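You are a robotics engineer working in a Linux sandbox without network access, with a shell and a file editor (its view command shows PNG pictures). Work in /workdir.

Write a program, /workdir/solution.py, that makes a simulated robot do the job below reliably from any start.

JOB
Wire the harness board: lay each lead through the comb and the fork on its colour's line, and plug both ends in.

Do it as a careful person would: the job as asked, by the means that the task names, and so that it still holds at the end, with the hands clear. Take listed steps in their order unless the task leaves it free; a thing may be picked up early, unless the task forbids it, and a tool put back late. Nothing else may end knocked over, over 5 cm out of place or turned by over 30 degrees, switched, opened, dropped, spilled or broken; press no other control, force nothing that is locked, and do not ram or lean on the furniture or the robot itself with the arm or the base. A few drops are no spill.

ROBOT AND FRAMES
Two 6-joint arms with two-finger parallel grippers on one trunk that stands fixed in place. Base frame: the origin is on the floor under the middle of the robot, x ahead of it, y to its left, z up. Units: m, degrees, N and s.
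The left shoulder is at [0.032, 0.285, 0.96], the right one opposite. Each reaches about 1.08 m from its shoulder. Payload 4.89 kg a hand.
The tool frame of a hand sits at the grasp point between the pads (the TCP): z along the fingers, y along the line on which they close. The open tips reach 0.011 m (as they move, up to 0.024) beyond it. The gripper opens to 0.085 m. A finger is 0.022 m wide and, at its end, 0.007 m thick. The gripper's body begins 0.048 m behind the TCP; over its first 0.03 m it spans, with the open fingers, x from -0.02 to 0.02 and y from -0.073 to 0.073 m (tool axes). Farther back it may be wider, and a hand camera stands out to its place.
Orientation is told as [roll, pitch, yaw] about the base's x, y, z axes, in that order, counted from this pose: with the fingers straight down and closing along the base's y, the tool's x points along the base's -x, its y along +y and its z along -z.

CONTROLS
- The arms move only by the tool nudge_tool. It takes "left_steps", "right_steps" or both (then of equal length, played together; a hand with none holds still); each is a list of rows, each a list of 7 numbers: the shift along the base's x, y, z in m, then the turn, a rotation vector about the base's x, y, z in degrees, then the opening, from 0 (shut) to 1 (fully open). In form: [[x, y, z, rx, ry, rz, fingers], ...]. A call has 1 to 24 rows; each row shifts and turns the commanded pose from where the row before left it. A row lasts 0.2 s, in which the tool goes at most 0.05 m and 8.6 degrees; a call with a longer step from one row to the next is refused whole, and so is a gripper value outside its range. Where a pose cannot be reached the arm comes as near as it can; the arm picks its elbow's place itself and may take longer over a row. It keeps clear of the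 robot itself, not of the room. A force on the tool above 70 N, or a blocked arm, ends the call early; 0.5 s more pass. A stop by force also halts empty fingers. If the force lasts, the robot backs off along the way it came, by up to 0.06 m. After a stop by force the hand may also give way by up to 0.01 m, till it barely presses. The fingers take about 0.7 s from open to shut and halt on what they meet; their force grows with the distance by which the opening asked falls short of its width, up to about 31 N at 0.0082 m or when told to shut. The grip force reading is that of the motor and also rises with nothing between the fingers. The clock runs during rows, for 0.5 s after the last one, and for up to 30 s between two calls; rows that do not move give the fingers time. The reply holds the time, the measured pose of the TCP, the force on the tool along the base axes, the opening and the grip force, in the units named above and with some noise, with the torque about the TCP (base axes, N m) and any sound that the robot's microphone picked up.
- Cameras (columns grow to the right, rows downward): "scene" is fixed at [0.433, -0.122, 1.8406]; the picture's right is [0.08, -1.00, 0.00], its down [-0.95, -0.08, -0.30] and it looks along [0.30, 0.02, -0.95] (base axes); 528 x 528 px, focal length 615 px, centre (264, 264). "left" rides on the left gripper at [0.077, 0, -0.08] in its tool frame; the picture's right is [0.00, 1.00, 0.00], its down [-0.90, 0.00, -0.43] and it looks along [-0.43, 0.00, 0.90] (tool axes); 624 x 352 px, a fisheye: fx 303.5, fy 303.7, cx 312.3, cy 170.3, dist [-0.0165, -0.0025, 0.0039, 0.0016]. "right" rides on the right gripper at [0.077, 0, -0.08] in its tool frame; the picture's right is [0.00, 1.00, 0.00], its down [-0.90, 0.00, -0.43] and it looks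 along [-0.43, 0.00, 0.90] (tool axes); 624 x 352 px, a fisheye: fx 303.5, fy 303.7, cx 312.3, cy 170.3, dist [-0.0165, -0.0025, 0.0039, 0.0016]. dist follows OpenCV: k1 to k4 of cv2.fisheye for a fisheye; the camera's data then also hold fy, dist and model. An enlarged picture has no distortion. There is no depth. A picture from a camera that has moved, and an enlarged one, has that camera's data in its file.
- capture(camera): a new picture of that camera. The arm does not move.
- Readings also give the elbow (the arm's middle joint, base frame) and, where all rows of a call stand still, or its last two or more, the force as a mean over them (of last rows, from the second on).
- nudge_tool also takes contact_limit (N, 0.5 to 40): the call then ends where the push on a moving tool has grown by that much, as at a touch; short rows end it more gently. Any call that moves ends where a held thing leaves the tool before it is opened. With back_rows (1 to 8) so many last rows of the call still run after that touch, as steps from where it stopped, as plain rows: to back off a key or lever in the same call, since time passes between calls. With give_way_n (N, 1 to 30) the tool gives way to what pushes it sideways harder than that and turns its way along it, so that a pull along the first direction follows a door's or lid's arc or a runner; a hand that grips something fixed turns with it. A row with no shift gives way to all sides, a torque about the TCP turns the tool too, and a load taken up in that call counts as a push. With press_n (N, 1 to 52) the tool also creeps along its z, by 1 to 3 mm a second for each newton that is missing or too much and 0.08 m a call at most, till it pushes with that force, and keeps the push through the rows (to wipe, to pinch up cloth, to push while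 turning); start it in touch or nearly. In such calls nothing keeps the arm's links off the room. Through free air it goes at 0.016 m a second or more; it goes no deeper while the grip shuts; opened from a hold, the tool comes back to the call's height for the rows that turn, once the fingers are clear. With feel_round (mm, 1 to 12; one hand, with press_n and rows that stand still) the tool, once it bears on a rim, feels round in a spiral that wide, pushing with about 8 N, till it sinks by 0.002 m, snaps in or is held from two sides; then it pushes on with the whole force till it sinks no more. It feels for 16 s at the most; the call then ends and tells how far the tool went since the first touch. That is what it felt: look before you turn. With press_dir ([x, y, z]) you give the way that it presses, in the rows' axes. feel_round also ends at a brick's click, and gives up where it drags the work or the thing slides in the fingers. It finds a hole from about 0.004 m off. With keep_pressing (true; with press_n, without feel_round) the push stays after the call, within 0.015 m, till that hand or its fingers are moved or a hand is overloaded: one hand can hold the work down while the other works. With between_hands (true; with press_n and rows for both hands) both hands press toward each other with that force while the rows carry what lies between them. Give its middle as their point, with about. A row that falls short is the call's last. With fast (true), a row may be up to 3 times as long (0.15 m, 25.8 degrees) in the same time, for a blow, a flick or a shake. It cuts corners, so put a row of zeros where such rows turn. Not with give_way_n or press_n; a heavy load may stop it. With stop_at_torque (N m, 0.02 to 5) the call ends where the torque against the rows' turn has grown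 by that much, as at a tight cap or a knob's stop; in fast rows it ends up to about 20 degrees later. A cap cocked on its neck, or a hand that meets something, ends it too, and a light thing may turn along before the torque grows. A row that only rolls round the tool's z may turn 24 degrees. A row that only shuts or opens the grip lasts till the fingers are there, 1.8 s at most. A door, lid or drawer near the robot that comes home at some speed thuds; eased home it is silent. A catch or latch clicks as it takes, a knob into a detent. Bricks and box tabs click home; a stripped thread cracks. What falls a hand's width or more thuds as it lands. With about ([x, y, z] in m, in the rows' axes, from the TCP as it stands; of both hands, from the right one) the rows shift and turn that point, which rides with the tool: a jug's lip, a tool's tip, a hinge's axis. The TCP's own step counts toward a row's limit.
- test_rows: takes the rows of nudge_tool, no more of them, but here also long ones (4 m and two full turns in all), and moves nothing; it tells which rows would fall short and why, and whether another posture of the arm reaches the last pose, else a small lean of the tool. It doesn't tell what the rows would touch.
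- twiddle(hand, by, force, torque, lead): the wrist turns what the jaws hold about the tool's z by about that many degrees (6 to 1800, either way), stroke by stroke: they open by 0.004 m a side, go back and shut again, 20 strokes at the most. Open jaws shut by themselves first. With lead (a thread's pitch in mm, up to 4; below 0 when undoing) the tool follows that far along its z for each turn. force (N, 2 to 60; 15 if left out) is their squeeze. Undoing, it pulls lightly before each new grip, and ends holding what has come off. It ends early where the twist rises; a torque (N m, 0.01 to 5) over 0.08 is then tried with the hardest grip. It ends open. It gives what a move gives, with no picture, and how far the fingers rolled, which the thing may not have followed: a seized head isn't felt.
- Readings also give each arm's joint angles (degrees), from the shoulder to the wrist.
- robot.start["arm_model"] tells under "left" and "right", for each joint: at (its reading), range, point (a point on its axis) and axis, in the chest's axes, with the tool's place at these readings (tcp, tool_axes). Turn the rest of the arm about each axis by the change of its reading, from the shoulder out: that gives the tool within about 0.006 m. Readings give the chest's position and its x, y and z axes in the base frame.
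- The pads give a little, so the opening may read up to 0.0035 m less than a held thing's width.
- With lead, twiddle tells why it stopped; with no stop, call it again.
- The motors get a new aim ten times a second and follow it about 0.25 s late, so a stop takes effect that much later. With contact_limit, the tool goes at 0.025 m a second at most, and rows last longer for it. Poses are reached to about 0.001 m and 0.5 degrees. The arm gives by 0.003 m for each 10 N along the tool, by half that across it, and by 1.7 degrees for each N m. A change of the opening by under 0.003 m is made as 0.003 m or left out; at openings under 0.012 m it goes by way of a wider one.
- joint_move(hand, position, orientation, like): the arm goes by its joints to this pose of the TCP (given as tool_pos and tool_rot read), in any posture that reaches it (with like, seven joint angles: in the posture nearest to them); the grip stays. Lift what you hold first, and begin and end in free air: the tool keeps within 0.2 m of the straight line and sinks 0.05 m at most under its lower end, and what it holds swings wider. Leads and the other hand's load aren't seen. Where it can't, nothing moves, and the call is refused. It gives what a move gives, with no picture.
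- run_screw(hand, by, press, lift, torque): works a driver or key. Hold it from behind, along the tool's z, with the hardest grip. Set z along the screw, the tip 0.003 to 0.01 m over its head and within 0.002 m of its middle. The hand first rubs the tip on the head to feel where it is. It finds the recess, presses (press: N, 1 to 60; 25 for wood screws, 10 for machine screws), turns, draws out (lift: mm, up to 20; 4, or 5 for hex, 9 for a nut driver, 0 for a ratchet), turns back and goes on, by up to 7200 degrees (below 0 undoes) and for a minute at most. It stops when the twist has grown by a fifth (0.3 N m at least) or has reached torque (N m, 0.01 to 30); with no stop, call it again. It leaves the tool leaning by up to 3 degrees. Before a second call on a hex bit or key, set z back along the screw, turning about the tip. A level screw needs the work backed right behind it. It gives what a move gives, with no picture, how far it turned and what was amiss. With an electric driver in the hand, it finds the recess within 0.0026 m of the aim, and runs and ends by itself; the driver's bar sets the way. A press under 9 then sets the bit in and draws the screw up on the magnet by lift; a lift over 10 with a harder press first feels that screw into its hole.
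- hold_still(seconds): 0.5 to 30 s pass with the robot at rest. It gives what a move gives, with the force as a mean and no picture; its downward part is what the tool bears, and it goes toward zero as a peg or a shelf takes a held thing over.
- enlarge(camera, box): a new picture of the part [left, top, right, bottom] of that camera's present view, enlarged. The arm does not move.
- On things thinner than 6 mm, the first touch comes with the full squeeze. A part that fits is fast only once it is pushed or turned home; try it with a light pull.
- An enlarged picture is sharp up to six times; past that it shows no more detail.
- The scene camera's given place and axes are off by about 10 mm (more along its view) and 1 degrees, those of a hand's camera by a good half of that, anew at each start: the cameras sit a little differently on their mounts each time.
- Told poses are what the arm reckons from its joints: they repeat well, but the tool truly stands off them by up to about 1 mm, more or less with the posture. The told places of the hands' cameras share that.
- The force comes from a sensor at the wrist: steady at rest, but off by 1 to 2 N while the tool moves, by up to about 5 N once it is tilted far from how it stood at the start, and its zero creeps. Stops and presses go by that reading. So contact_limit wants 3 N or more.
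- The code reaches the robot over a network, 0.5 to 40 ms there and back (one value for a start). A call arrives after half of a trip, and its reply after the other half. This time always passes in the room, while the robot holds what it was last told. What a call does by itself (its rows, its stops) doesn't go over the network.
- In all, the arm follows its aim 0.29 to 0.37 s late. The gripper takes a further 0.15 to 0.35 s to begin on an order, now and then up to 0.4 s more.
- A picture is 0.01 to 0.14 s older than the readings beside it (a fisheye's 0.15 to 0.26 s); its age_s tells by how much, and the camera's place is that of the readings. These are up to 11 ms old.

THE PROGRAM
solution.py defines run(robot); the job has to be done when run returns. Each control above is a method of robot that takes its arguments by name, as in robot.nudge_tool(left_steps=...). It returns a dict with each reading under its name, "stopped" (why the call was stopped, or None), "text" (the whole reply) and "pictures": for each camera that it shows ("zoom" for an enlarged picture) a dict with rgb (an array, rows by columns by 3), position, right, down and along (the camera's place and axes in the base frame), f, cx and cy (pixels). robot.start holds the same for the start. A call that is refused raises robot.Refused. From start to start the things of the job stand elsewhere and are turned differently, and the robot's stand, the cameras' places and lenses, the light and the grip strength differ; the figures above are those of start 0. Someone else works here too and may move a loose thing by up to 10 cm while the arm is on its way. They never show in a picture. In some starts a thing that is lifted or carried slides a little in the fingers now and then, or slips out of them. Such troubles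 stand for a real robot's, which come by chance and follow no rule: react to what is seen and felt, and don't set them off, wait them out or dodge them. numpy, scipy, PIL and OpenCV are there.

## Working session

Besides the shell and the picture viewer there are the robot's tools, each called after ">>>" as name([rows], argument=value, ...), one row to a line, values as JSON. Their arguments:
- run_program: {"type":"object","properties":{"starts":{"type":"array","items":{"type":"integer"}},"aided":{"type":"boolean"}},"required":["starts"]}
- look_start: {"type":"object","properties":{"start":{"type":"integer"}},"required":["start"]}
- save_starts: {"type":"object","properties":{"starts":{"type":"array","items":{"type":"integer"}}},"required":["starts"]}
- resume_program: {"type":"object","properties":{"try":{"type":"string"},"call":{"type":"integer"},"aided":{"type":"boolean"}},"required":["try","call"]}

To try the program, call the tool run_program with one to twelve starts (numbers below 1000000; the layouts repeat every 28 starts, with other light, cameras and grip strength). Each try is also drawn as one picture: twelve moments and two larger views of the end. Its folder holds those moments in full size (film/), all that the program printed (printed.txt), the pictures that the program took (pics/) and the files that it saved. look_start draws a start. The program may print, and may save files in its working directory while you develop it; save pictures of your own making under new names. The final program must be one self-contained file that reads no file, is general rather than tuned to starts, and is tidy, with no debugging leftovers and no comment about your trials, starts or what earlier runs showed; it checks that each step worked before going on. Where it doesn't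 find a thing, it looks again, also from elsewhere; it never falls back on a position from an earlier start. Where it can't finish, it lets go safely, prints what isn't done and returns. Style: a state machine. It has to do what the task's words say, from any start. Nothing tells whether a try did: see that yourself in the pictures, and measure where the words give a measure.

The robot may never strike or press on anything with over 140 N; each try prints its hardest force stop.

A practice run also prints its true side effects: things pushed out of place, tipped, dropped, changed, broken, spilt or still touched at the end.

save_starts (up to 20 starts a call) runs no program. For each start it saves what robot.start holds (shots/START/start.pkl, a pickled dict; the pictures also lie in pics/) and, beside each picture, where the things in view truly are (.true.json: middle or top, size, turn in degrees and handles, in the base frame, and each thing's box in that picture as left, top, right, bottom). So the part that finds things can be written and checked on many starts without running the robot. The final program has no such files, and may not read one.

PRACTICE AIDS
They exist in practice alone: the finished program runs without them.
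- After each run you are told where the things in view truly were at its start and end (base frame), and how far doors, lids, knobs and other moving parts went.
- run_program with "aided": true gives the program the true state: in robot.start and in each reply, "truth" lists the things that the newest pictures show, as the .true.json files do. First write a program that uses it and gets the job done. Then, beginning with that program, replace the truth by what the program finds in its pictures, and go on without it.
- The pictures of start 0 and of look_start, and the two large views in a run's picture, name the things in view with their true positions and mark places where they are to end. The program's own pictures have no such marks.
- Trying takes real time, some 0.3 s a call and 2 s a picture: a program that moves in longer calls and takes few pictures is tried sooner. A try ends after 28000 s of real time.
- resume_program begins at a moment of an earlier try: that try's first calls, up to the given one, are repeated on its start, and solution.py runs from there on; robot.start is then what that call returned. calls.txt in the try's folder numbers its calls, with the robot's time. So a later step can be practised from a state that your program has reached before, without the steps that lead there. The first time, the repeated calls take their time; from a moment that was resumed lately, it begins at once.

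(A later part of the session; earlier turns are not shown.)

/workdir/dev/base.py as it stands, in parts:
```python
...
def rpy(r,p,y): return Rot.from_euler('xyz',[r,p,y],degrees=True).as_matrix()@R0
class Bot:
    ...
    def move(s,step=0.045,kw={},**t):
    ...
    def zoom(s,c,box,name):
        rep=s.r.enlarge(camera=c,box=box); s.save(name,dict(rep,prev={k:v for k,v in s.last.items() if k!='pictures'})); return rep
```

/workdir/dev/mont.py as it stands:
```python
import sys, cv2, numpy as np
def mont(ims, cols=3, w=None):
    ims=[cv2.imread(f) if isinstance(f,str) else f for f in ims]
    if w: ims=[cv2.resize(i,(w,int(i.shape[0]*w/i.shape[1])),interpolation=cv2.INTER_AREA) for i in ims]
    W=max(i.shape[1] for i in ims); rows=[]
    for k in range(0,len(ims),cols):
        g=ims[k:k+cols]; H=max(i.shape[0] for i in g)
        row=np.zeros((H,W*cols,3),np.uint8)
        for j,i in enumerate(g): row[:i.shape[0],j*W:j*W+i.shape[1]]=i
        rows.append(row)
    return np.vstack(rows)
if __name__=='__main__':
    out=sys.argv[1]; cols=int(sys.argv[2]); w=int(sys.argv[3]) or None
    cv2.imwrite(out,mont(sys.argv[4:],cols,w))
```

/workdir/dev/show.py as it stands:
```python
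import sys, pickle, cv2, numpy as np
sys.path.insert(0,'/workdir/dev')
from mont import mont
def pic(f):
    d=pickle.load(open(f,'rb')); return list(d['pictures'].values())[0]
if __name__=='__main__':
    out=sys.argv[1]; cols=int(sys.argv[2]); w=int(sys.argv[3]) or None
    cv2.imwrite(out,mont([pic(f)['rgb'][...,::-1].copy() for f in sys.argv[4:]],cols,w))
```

View /workdir/view/a.png

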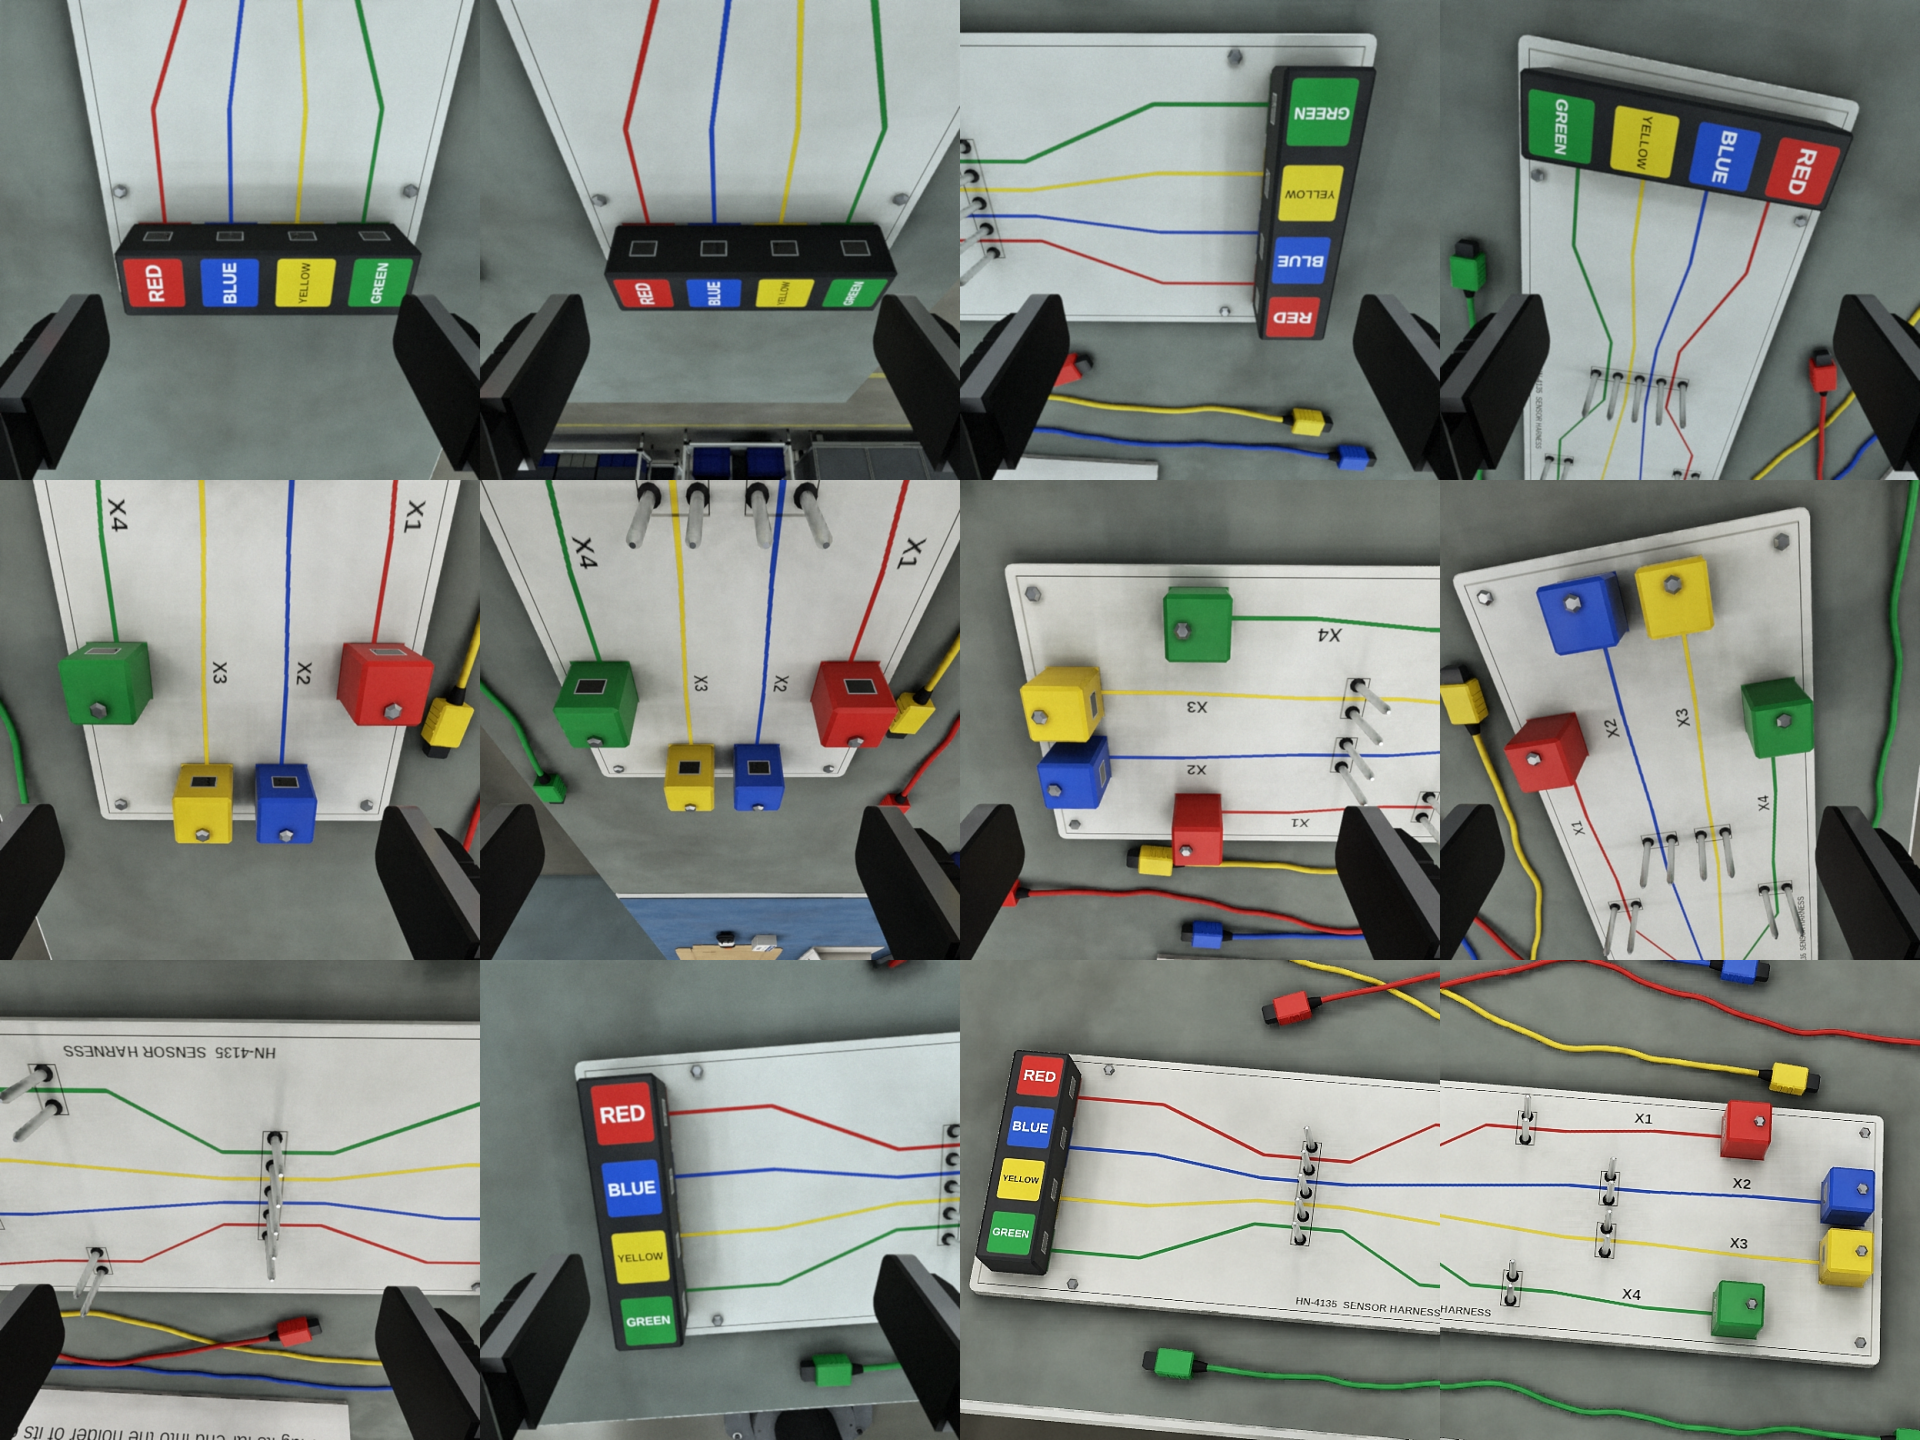

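View /workdir/view/b.png

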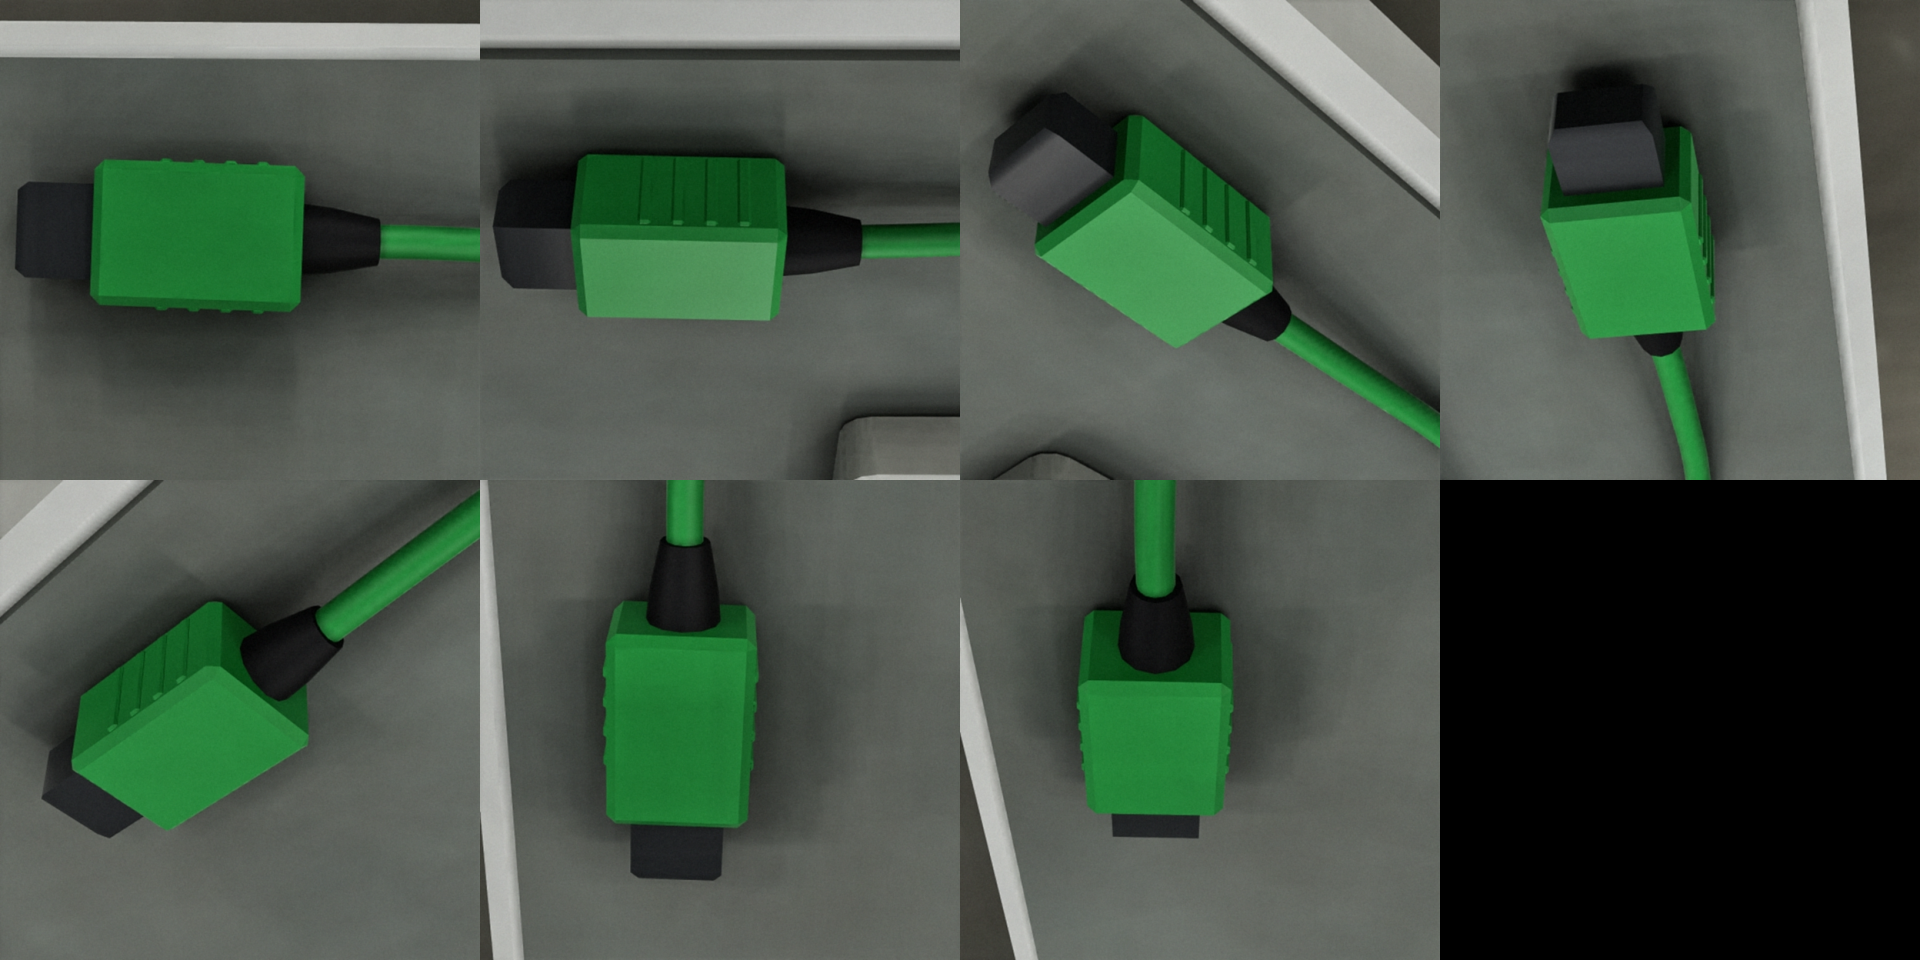

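```bash
cd /workdir; cat > dev/ba0.py <<'EOF'
import sys, pickle, numpy as np
sys.path.insert(0,'/workdir/dev')
from show import pic
from scipy.optimize import least_squares
from scipy.spatial.transform import Rotation as Rot
np.set_printoptions(precision=4,suppress=True,linewidth=200)
T={'l0':(0,0),'l1':(480,0),'l2':(960,0),'l3':(1440,0),'r0':(0,480),'r1':(480,480),'r2':(960,480),'r3':(1440,480),'r8':(0,960),'l4':(480,960),'s0':(960,960),'s1':(1440,960)}
O={
'l0':dict(bR=(121,191),bG=(411,191),v1R=(153,110),v1B=(230,109),v1Y=(305,109),v1G=(381,109),pR=(158,236),pB=(230,236),pY=(302,236),pG=(374,236),lR=(155,283),lB=(230,283),lY=(305,283),lG=(380,283)),
'l1':dict(bR=(600,200),bG=(901,199),v1R=(626,129),v1B=(712,129),v1Y=(798,128),v1G=(885,128),pR=(643,248),pB=(713,248),pY=(784,248),pG=(855,248),lB=(714,294),lY=(785,294)),
'l2':dict(bG=(1235,57),bR=(1225,312),v1G=(1154,104),v1Y=(1157,173),v1B=(1160,232),v1R=(1163,283),v2G=(1026,161),v2R=(1042,241),lG=(1321,113),lY=(1311,194),lB=(1302,261),lR=(1293,318),pG=(1273,109),pY=(1268,184),cG=(1377,34)),
'l3':dict(bG=(1539,175),bR=(1801,220),v1G=(1574,244),v1R=(1747,273),v2G=(1612,343),v2R=(1679,353),v3R=(1667,407),lG=(1561,124),lY=(1645,144),lB=(1725,161),lR=(1799,176),c0=(1596,373),c1=(1618,376),c2=(1640,379),c3=(1661,382),c4=(1682,385),t0=(1585,416),t2=(1637,421),t4=(1685,426),cG=(1519,35),cR=(1861,101)),
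'l4':dict(bR=(698,1071),bG=(717,1320),v1R=(773,1106),v1G=(780,1284),v2R=(898,1148),v2G=(901,1227),lR=(622,1112),lB=(631,1188),lY=(640,1256),lG=(648,1321),cR=(575,1062)),
'r8':dict(v2G=(333,1153),v3G=(223,1152),v4G=(107,1091),v2R=(322,1225),v3R=(224,1225),v4R=(143,1261),c0=(275,1138),c1=(273,1166),c2=(272,1191),t4=(272,1279),fG0=(43,1074),fG1=(54,1107),fR0=(97,1253),tG0=(0,1100),tG1=(14,1140),tR1=(82,1312)),
'r0':dict(eG=(122,804),eR=(367,804),hG=(103,651),hR=(388,651),hY=(203,782),hB=(286,782),sG=(99,711),sR=(393,711),sY=(202,835),sB=(286,835)),
'r1':dict(eG=(619,769),eR=(829,769),hG=(589,686),hR=(860,686),hY=(689,768),hB=(758,768),sG=(595,742),sR=(856,742),sY=(691,808),sB=(758,808),fY0=(650,496),fY1=(698,496),fB0=(758,496),fB1=(806,496),tY0=(635,544),tY1=(693,544),tB0=(767,544),tB1=(826,544)),
'r2':dict(eG=(1033,594),eR=(1075,824),sG=(1183,631),sY=(1040,717),sB=(1055,791),sR=(1187,851),hY=(1094,704),hB=(1103,774),fY0=(1358,686),fY1=(1353,714),fB0=(1347,744),fB1=(1342,767),tY0=(1389,712),tY1=(1381,745),tB0=(1372,778),tB1=(1365,803),fR0=(1428,799),fR1=(1422,817),dG=(1005,564),dR=(1058,838)),
'r3':dict(eG=(1781,541),eR=(1485,598),sG=(1784,720),sY=(1673,584),sB=(1573,603),sR=(1534,759),fY0=(1725,832),fY1=(1702,835),fB0=(1671,839),fB1=(1648,842),tY0=(1730,875),tY1=(1703,878),tB0=(1671,881),tB1=(1645,885),fR0=(1636,905),fR1=(1615,907),fG0=(1787,887),fG1=(1764,890),tG1=(1776,937),tG0=(1802,934),tR1=(1609,951),dG=(1809,507),dR=(1452,577)),
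's0':dict(bR=(1109,1070),bG=(1073,1284),v1R=(1164,1105),v1G=(1140,1257),v2R=(1265,1154),v2G=(1254,1224),v3R=(1352,1162),v3G=(1343,1231),v4G=(1420,1285),lR=(1040,1076),lB=(1031,1127),lY=(1022,1179),lG=(1012,1233),c0=(1301,1239),c1=(1303,1216),c2=(1306,1192),c3=(1309,1169),c4=(1311,1147),cG=(969,1290)),
's1':dict(eR=(1865,1132),eG=(1860,1342),sR=(1760,1121),sB=(1863,1189),sY=(1862,1251),sG=(1753,1304),fR0=(1526,1139),fR1=(1527,1117),fB0=(1609,1199),fB1=(1610,1177),fY0=(1605,1251),fY1=(1607,1228),fG0=(1511,1301),fG1=(1513,1278),v4R=(1486,1125),v4G=(1471,1285),dR=(1884,1118),dG=(1879,1363)),
}
P={k:pic(f'/workdir/runs/004_start0/{k}.pkl') for k in T}
RT={k:pickle.load(open(f'/workdir/runs/004_start0/{k}.pkl','rb'))['prev'] for k in T}
R0=np.diag([-1.,1,-1])
names=sorted({n for o in O.values() for n in o})
def cam(k,d):
    p=P[k]; C=np.array([p['right'],p['down'],p['along']]).T; pos=p['position']
    if k[0]=='s': Rt=np.eye(3)
    else: Rt=Rot.from_euler('xyz',RT[k][{'l':'left','r':'right'}[k[0]]+'_tool_rot'],degrees=True).as_matrix()@R0
    return pos+Rt@d[:3], Rt@Rot.from_rotvec(d[3:]).as_matrix()@Rt.T@C
def res(x):
    D={'l':x[:6],'r':x[6:12],'s':x[12:18]}; X=dict(zip(names,x[18:].reshape(-1,3))); out=[x[:18]/np.tile([.006]*3+[.012]*3,3)]
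    for k,o in O.items():
        pos,C=cam(k,D[k[0]]); p=P[k]; sc=p['rgb'].shape[0]/480
        for n,uv in o.items():
            q=C.T@(X[n]-pos); out.append((np.array([p['f']*q[0]/q[2]+p['cx'],p['f']*q[1]/q[2]+p['cy']])-(np.array(uv)-T[k]+.5)*sc))
    return np.concatenate(out)
x=np.r_[np.zeros(18),np.tile([.78,0,.75],len(names))]
s=least_squares(res,x,loss='soft_l1',x_scale=.01); x=s.x
print(x[:18].reshape(3,6), np.abs(s.fun).max(), np.std(s.fun))
X=dict(zip(names,x[18:].reshape(-1,3)))
a=(X['bR']+X['bG'])/2; b=(X['eR']+X['eG'])/2; ey=(a-b); ey[2]=0; ey/=np.linalg.norm(ey); ex=np.cross(ey,[0,0,1]); o=(X['cR']+X['cG']+X['dR']+X['dG'])/4; o[2]=0.74; print(o,np.degrees(np.arctan2(ex[1],ex[0])))
for n in names: d=X[n]-o; print(n,np.round(1000*np.array([d@ex,d@ey,d[2]]),1),end=' | ')
pickle.dump((x[:18],o,ex),open('/workdir/dev/ba0.pkl','wb'))
EOF
python3 dev/ba0.py
```

```text
[[-0.0128 -0.0028  0.0062  0.0061 -0.0028  0.005 ]
 [-0.0089  0.006   0.0181  0.0068  0.0044 -0.0022]
 [ 0.0045  0.0122 -0.0037 -0.0001  0.0054  0.0042]] 6.1922427530536766 1.2973195836568652
[ 0.7777 -0.0507  0.74  ] -0.17372369644278893
bG [-81.9 234.7  13.6] | bR [ 83.5 233.7  15.1] | c0 [-35.4  76.2  11.4] | c1 [-17.5  76.2  11.6] | c2 [ 0.5 76.4 11.8] | c3 [18.4 75.7 11.8] | c4 [35.7 76.1 12.5] | cG [-92.3 308.3  12.5] | cR [ 94.2 308.3  12.3] | dG [ -93.7 -308.5    9.8] | dR [  91.8 -308.1   15.7] | eG [ -79.  -295.5   12.2] | eR [  80.5 -295.    12.6] | fB0 [  11.5 -109.4   12.8] | fB1 [  29.  -109.4   12.7] | fG0 [-70.7 -43.8  11.9] | fG1 [-53.  -43.5  11.6] | fR0 [ 53.9 -44.4  11.9] | fR1 [ 71.2 -44.4  12.3] | fY0 [ -28.2 -109.5   12.6] | fY1 [ -10.6 -109.5   12.8] | hB [  23.5 -263.6   32.1] | hG [ -68.3 -189.6   30.4] | hR [  68.2 -188.9   31.1] | hY [ -22.9 -263.7   32.1] | lB [ 20.9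 272.4  51.8] | lG [-58.2 273.7  48.1] | lR [ 59.4 271.2  53.7] | lY [-18.3 272.6  51.6] | pB [ 21.6 251.3  35. ] | pG [-57.5 253.3  33.3] | pR [ 60.4 251.4  34.9] | pY [-17.8 253.7  33. ] | sB [  23.5 -287.1   48.9] | sG [ -67.3 -212.7   48.5] | sR [  68.4 -212.1   49.1] | sY [ -22.4 -287.5   48.6] | t0 [-41.2  23.2  11. ] | t2 [  5.4  -4.  -10.9] | t4 [37.3 76.3 49.9] | tB0 [  11.4 -109.6   51.1] | tB1 [  29.  -109.6   51. ] | tG0 [-71.2 -43.9  51.3] | tG1 [-53.  -44.2  51.7] | tR1 [ 69.5 -44.6  49.8] | tY0 [ -28.  -109.5   51.4] | tY1 [ -10.4 -109.5   51.5] | v1B [ 20.2 189.2  15.3] | v1G [-58.5 190.1  13.4] | v1R [ 59.4 189.4  14.6] | v1Y [-18.8 189.4  14.4] | v2G [-26.1 110.3  12. ] | v2R [ 26.9 110.6  13.1] | v3G [-23.9  46.4   5.9] | v3R [27.9 46.  10.7] | v4G [-60.8 -14.2   8.5] | v4R [ 63.2 -13.6   9.4] | 
```

```bash
cd /workdir; cat > dev/e3.py <<'EOF'
def ori(yaw,tilt=0):
    return rpy(0,0,yaw)@Rot.from_euler('y',-tilt,degrees=True).as_matrix()
def campose(target,yaw,tilt,dist):
    R=ori(yaw,tilt); along=R@np.array([-0.4305,0,0.9026])
    return np.array(target)-along*dist-R@np.array([0.077,0,-0.08]),R
def run(robot):
    b=Bot(robot)
    b.move(left=([0.55,0.5,1.05],rpy(0,0,90)),right=([0.55,-0.5,1.05],rpy(0,0,-90)))
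    def still(h): 
        b.last=robot.hold_still(seconds=0.5); return b.last
    p0=np.array(still('left')['left_tool_pos'])
    for i in range(6):
        s=1 if i%2==0 else -1
        r=robot.nudge_tool(left_steps=[[0.045*s,0,-0.01*s,0,0,4*s,1]]*3); a=r['left_tool_pos'],r['left_tool_rot']
        r=still('left'); c=r['left_tool_pos'],r['left_tool_rot']
        r=still('left'); print(a,c,r['left_tool_pos'],r['left_tool_rot'],r['clock'])
    for i in range(6):
        r=robot.nudge_tool(left_steps=[[0.0003,0,0,0,0,0,1]]); print(r['left_tool_pos'],r['left_tool_rot'])
    for i in range(4):
        r=robot.nudge_tool(left_steps=[[0.0,0,0,0,0,0,1]]); print(r['left_tool_pos'],r['left_tool_rot'])
    b.last=r
    print(robot.test_rows(left_steps=[[0.5,-0.3,-0.28,0,0,0,1]]))
    b.zoom('scene',[70,180,260,340],'s0'); b.zoom('scene',[240,180,430,340],'s1')
    k=0
    for tgt,yaw,tilt,dist in [([0.79,0.2,0.76],90,0,0.20),([0.79,0.2,0.77],90,35,0.20),([0.79,0.17,0.76],90,-35,0.3),([0.79,0.17,0.76],0,-40,0.24),([0.79,0.17,0.76],0,20,0.24),([0.79,0.17,0.76],-80,0,0.24),([0.79,0.12,0.76],0,0,0.4),
                              ([0.78,0.02,0.76],90,-25,0.26),([0.78,0.02,0.76],30,25,0.22),([0.78,-0.13,0.76],0,-25,0.26),([0.78,-0.1,0.76],0,25,0.24),([0.78,-0.1,0.76],60,20,0.24)]:
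        p,R=campose(tgt,yaw,tilt,dist); r=b.move(left=(p,R)); r=still(0); print(np.round(p,4),r['left_tool_pos'],r['left_tool_rot'])
        b.zoom('left',[172,30,452,310],'l%d'%k); k+=1
    b.move(left=([0.55,0.5,1.05],rpy(0,0,90)))
    k=0
    for tgt,yaw,tilt,dist in [([0.77,-0.28,0.76],-90,0,0.22),([0.77,-0.28,0.77],-90,35,0.24),([0.77,-0.26,0.76],-90,-35,0.3),([0.77,-0.26,0.76],0,-40,0.24),([0.77,-0.26,0.76],0,20,0.24),([0.77,-0.26,0.76],80,0,0.24),([0.77,-0.2,0.76],0,0,0.4),
                              ([0.78,-0.13,0.76],-90,-25,0.26),([0.78,-0.13,0.76],-60,20,0.24),([0.78,0.0,0.76],0,10,0.24)]:
        p,R=campose(tgt,yaw,tilt,dist); r=b.move(right=(p,R)); r=still(0); print(np.round(p,4),r['right_tool_pos'],r['right_tool_rot'])
        b.zoom('right',[172,30,452,310],'r%d'%k); k+=1
    k=0
    b.move(right=([0.63,-0.385,0.9],rpy(0,0,0)))
    for yaw,tilt,dist in [(0,-25,0.17),(0,35,0.17),(45,20,0.17),(80,25,0.17),(-45,20,0.17),(-90,0,0.17),(-90,25,0.17)]:
        p,R=campose([0.63,-0.385,0.747],yaw,tilt,dist); r=b.move(right=(p,R)); r=still(0)
        b.zoom('right',[252,110,372,230],'p%d'%k); k+=1
EOF
cat dev/base.py dev/e3.py > solution.py
```

```text
(no output)
```

>>> run_program(starts=[0])

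```text
start 0: the program ran to its end; ended at 149 s after 122 calls; force stops 0; side effects: none; picture: runs/005_start0/film.png
truly, at the start (base frame, m): sensor lead middle [0.958, -0.18, 0.744]; lead plug middle [0.927, 0.054, 0.748], turned 20.0 degrees; lead plug middle [0.937, -0.42, 0.747], turned 179.0 degrees; sensor lead middle [1.015, 0.033, 0.743]; lead plug middle [1.041, 0.313, 0.747], turned -5.0 degrees; lead plug middle [0.988, -0.248, 0.747], turned 175.0 degrees; sensor lead middle [0.947, -0.013, 0.743]; lead plug middle [0.99, 0.263, 0.747], turned -8.0 degrees; lead plug middle [0.899, -0.289, 0.747], turned 174.0 degrees; sensor lead middle [0.637, -0.141, 0.743]; lead plug middle [0.644, 0.103, 0.747], turned -2.0 degrees; lead plug middle [0.63, -0.385, 0.747], turned 178.0 degrees
truly, at the end (base frame, m): sensor lead middle [0.958, -0.18, 0.744]; lead plug middle [0.927, 0.054, 0.748], turned 20.0 degrees; lead plug middle [0.937, -0.42, 0.747], turned 179.0 degrees; sensor lead middle [1.015, 0.033, 0.743]; lead plug middle [1.041, 0.313, 0.747], turned -5.0 degrees; lead plug middle [0.988, -0.248, 0.747], turned 175.0 degrees; sensor lead middle [0.947, -0.013, 0.743]; lead plug middle [0.99, 0.263, 0.747], turned -8.0 degrees; lead plug middle [0.899, -0.289, 0.747], turned 174.0 degrees; sensor lead middle [0.637, -0.141, 0.743]; lead plug middle [0.644, 0.103, 0.747], turned -2.0 degrees; lead plug middle [0.63, -0.385, 0.747], turned 178.0 degrees
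 -0.1, 101.8]) [0.6847, 0.4998, 1.0195] [-0.1, -0.1, 101.8] 21.4
([0.5503, 0.5002, 1.05], [-0.2, 0.0, 90.1]) ([0.5505, 0.5001, 1.0499], [0.0, 0.1, 90.0]) [0.5505, 0.5001, 1.0499] [0.0, 0.1, 90.0] 24.8
[0.5505, 0.5001, 1.0499] [0.0, 0.1, 90.0]
[0.5504, 0.5001, 1.0499] [0.0, 0.1, 90.0]
[0.5504, 0.5001, 1.0499] [0.0, 0.1, 90.0]
[0.5512, 0.5001, 1.05] [0.0, 0.1, 90.0]
[0.5512, 0.5002, 1.05] [0.0, 0.1, 90.0]
[0.5511, 0.5001, 1.05] [0.0, 0.1, 90.0]
[0.5512, 0.5002, 1.05] [0.0, 0.1, 90.0]
[0.5512, 0.5002, 1.05] [0.0, 0.1, 90.0]
[0.5511, 0.5002, 1.05] [0.0, 0.1, 90.0]
[0.5512, 0.5002, 1.05] [0.0, 0.1, 90.0]
{'stopped': None, 'text': 'left hand would fall short: row 1 (row 1: joint 3 at its end (1 is at the shoulder); short by 0.111 m and 0.0 degrees; no clear posture reaches the last pose from here)', 'left hand would fall short': 'row 1 (row 1: joint 3 at its end (1 is at the shoulder); short by 0.111 m and 0.0 degrees; no clear posture reaches the last pose from here)', 'pictures': {}}
[0.79   0.1909 0.8605] [0.7902, 0.1909, 0.861] [0.0, 0.1, 90.0]
[0.79   0.1349 0.8471] [0.7904, 0.1349, 0.8477] [-0.4, -34.9, 90.0]
[0.79   0.2367 0.9462] [0.7908, 0.2367, 0.9456] [0.7, 34.8, 90.4]
[0.8577 0.17   0.8816] [0.8264, 0.2, 0.9104] [1.4, 37.6, 41.6]
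[0.7185 0.17   0.8794] [0.7186, 0.1704, 0.8797] [0.0, -19.7, -0.2]
[0.7854 0.1959 0.8966] [0.7851, 0.1959, 0.8959] [-0.1, -0.1, -79.8]
[0.6948 0.12   1.041 ] [0.695, 0.1199, 1.0411] [0.0, -0.2, -0.2]
[0.78   0.0537 0.9149] [0.7799, 0.0539, 0.9152] [0.2, 25.1, 90.2]
[ 0.7227 -0.0131  0.86  ] [0.7238, -0.0132, 0.86] [0.2, -25.1, 29.7]
[ 0.8137 -0.13    0.9149] [0.778, -0.0851, 0.8944] [2.8, 6.2, 11.4]
[ 0.6984 -0.1     0.8727] [0.6988, -0.1002, 0.8734] [0.1, -24.9, 0.3]
[ 0.7443 -0.1619  0.8794] [0.743, -0.1602, 0.8781] [-0.3, -20.2, 59.6]
[ 0.77   -0.2623  0.8786] [0.77, -0.2623, 0.8777] [0.2, -0.2, -90.1]
[ 0.77   -0.1801  0.8668] [0.7703, -0.1812, 0.8663] [-0.1, -34.9, -89.8]
[ 0.77   -0.3267  0.9462] [0.7702, -0.3254, 0.9473] [0.2, 34.9, -89.8]
[ 0.8377 -0.26    0.8816] [0.8121, -0.2832, 0.9024] [-1.3, 37.9, -31.1]
[ 0.6985 -0.26    0.8794] [0.6998, -0.2586, 0.8793] [0.0, -19.7, 0.0]
[ 0.7654 -0.2859  0.8966] [0.7651, -0.2859, 0.8968] [0.3, -0.1, 80.1]
[ 0.6748 -0.2     1.041 ] [0.6757, -0.2008, 1.041] [-0.3, -0.2, 0.1]
[ 0.78   -0.1637  0.9149] [0.7801, -0.1632, 0.9147] [0.2, 25.2, -89.7]
[ 0.7443 -0.0681  0.8794] [0.7445, -0.0689, 0.8796] [0.1, -19.9, -60.4]
[0.7304 0.     0.89  ] [0.7295, 0.0, 0.8902] [0.3, -10.2, 0.1]
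```

```bash
cd /workdir; head -6 runs/005_start0/printed.txt; head -30 runs/005_start0/calls.txt | tr '\n' ';'; cd runs/005_start0; python3 ../../dev/show.py ../../view/a.png 6 312 l?.pkl l1?.pkl r?.pkl
```

```text
([0.6852, 0.5002, 1.0197], [0.0, -0.1, 102.1]) ([0.6853, 0.5005, 1.0197], [-0.2, 0.0, 102.1]) [0.6853, 0.5005, 1.0197] [-0.2, 0.0, 102.1] 7.5
([0.5497, 0.4995, 1.0505], [-0.2, 0.0, 90.1]) ([0.5501, 0.4996, 1.0501], [0.0, 0.0, 90.0]) [0.5501, 0.4996, 1.0501] [0.0, 0.0, 90.0] 11.1
([0.6847, 0.5, 1.02], [0.2, -0.1, 102.1]) ([0.6846, 0.5001, 1.02], [0.0, 0.0, 102.2]) [0.6846, 0.5001, 1.02] [0.0, 0.0, 102.2] 14.5
([0.55, 0.5, 1.0499], [-0.1, 0.0, 90.1]) ([0.5501, 0.4999, 1.0499], [0.1, 0.0, 90.1]) [0.5501, 0.4999, 1.0499] [0.1, 0.0, 90.1] 17.9
([0.6849, 0.4998, 1.0195], [0.1, -0.1, 101.8]) ([0.6847, 0.4998, 1.0195], [-0.1, -0.1, 101.8]) [0.6847, 0.4998, 1.0195] [-0.1, -0.1, 101.8] 21.4
([0.5503, 0.5002, 1.05], [-0.2, 0.0, 90.1]) ([0.5505, 0.5001, 1.0499], [0.0, 0.1, 90.0]) [0.5505, 0.5001, 1.0499] [0.0, 0.1, 90.0] 24.8
1 3.1 s nudge_tool;2 4.2 s hold_still;3 5.5 s nudge_tool;4 6.5 s hold_still;5 7.5 s hold_still;6 9.0 s nudge_tool;7 10.1 s hold_still;8 11.1 s hold_still;9 12.4 s nudge_tool;10 13.4 s hold_still;11 14.5 s hold_still;12 15.8 s nudge_tool;13 16.8 s hold_still;14 17.9 s hold_still;15 19.3 s nudge_tool;16 20.4 s hold_still;17 21.4 s hold_still;18 22.7 s nudge_tool;19 23.8 s hold_still;20 24.8 s hold_still;21 25.7 s nudge_tool;22 26.6 s nudge_tool;23 27.6 s nudge_tool;24 28.5 s nudge_tool;25 29.4 s nudge_tool;26 30.3 s nudge_tool;27 31.2 s nudge_tool;28 32.2 s nudge_tool;29 33.1 s nudge_tool;30 34.0 s nudge_tool;
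```

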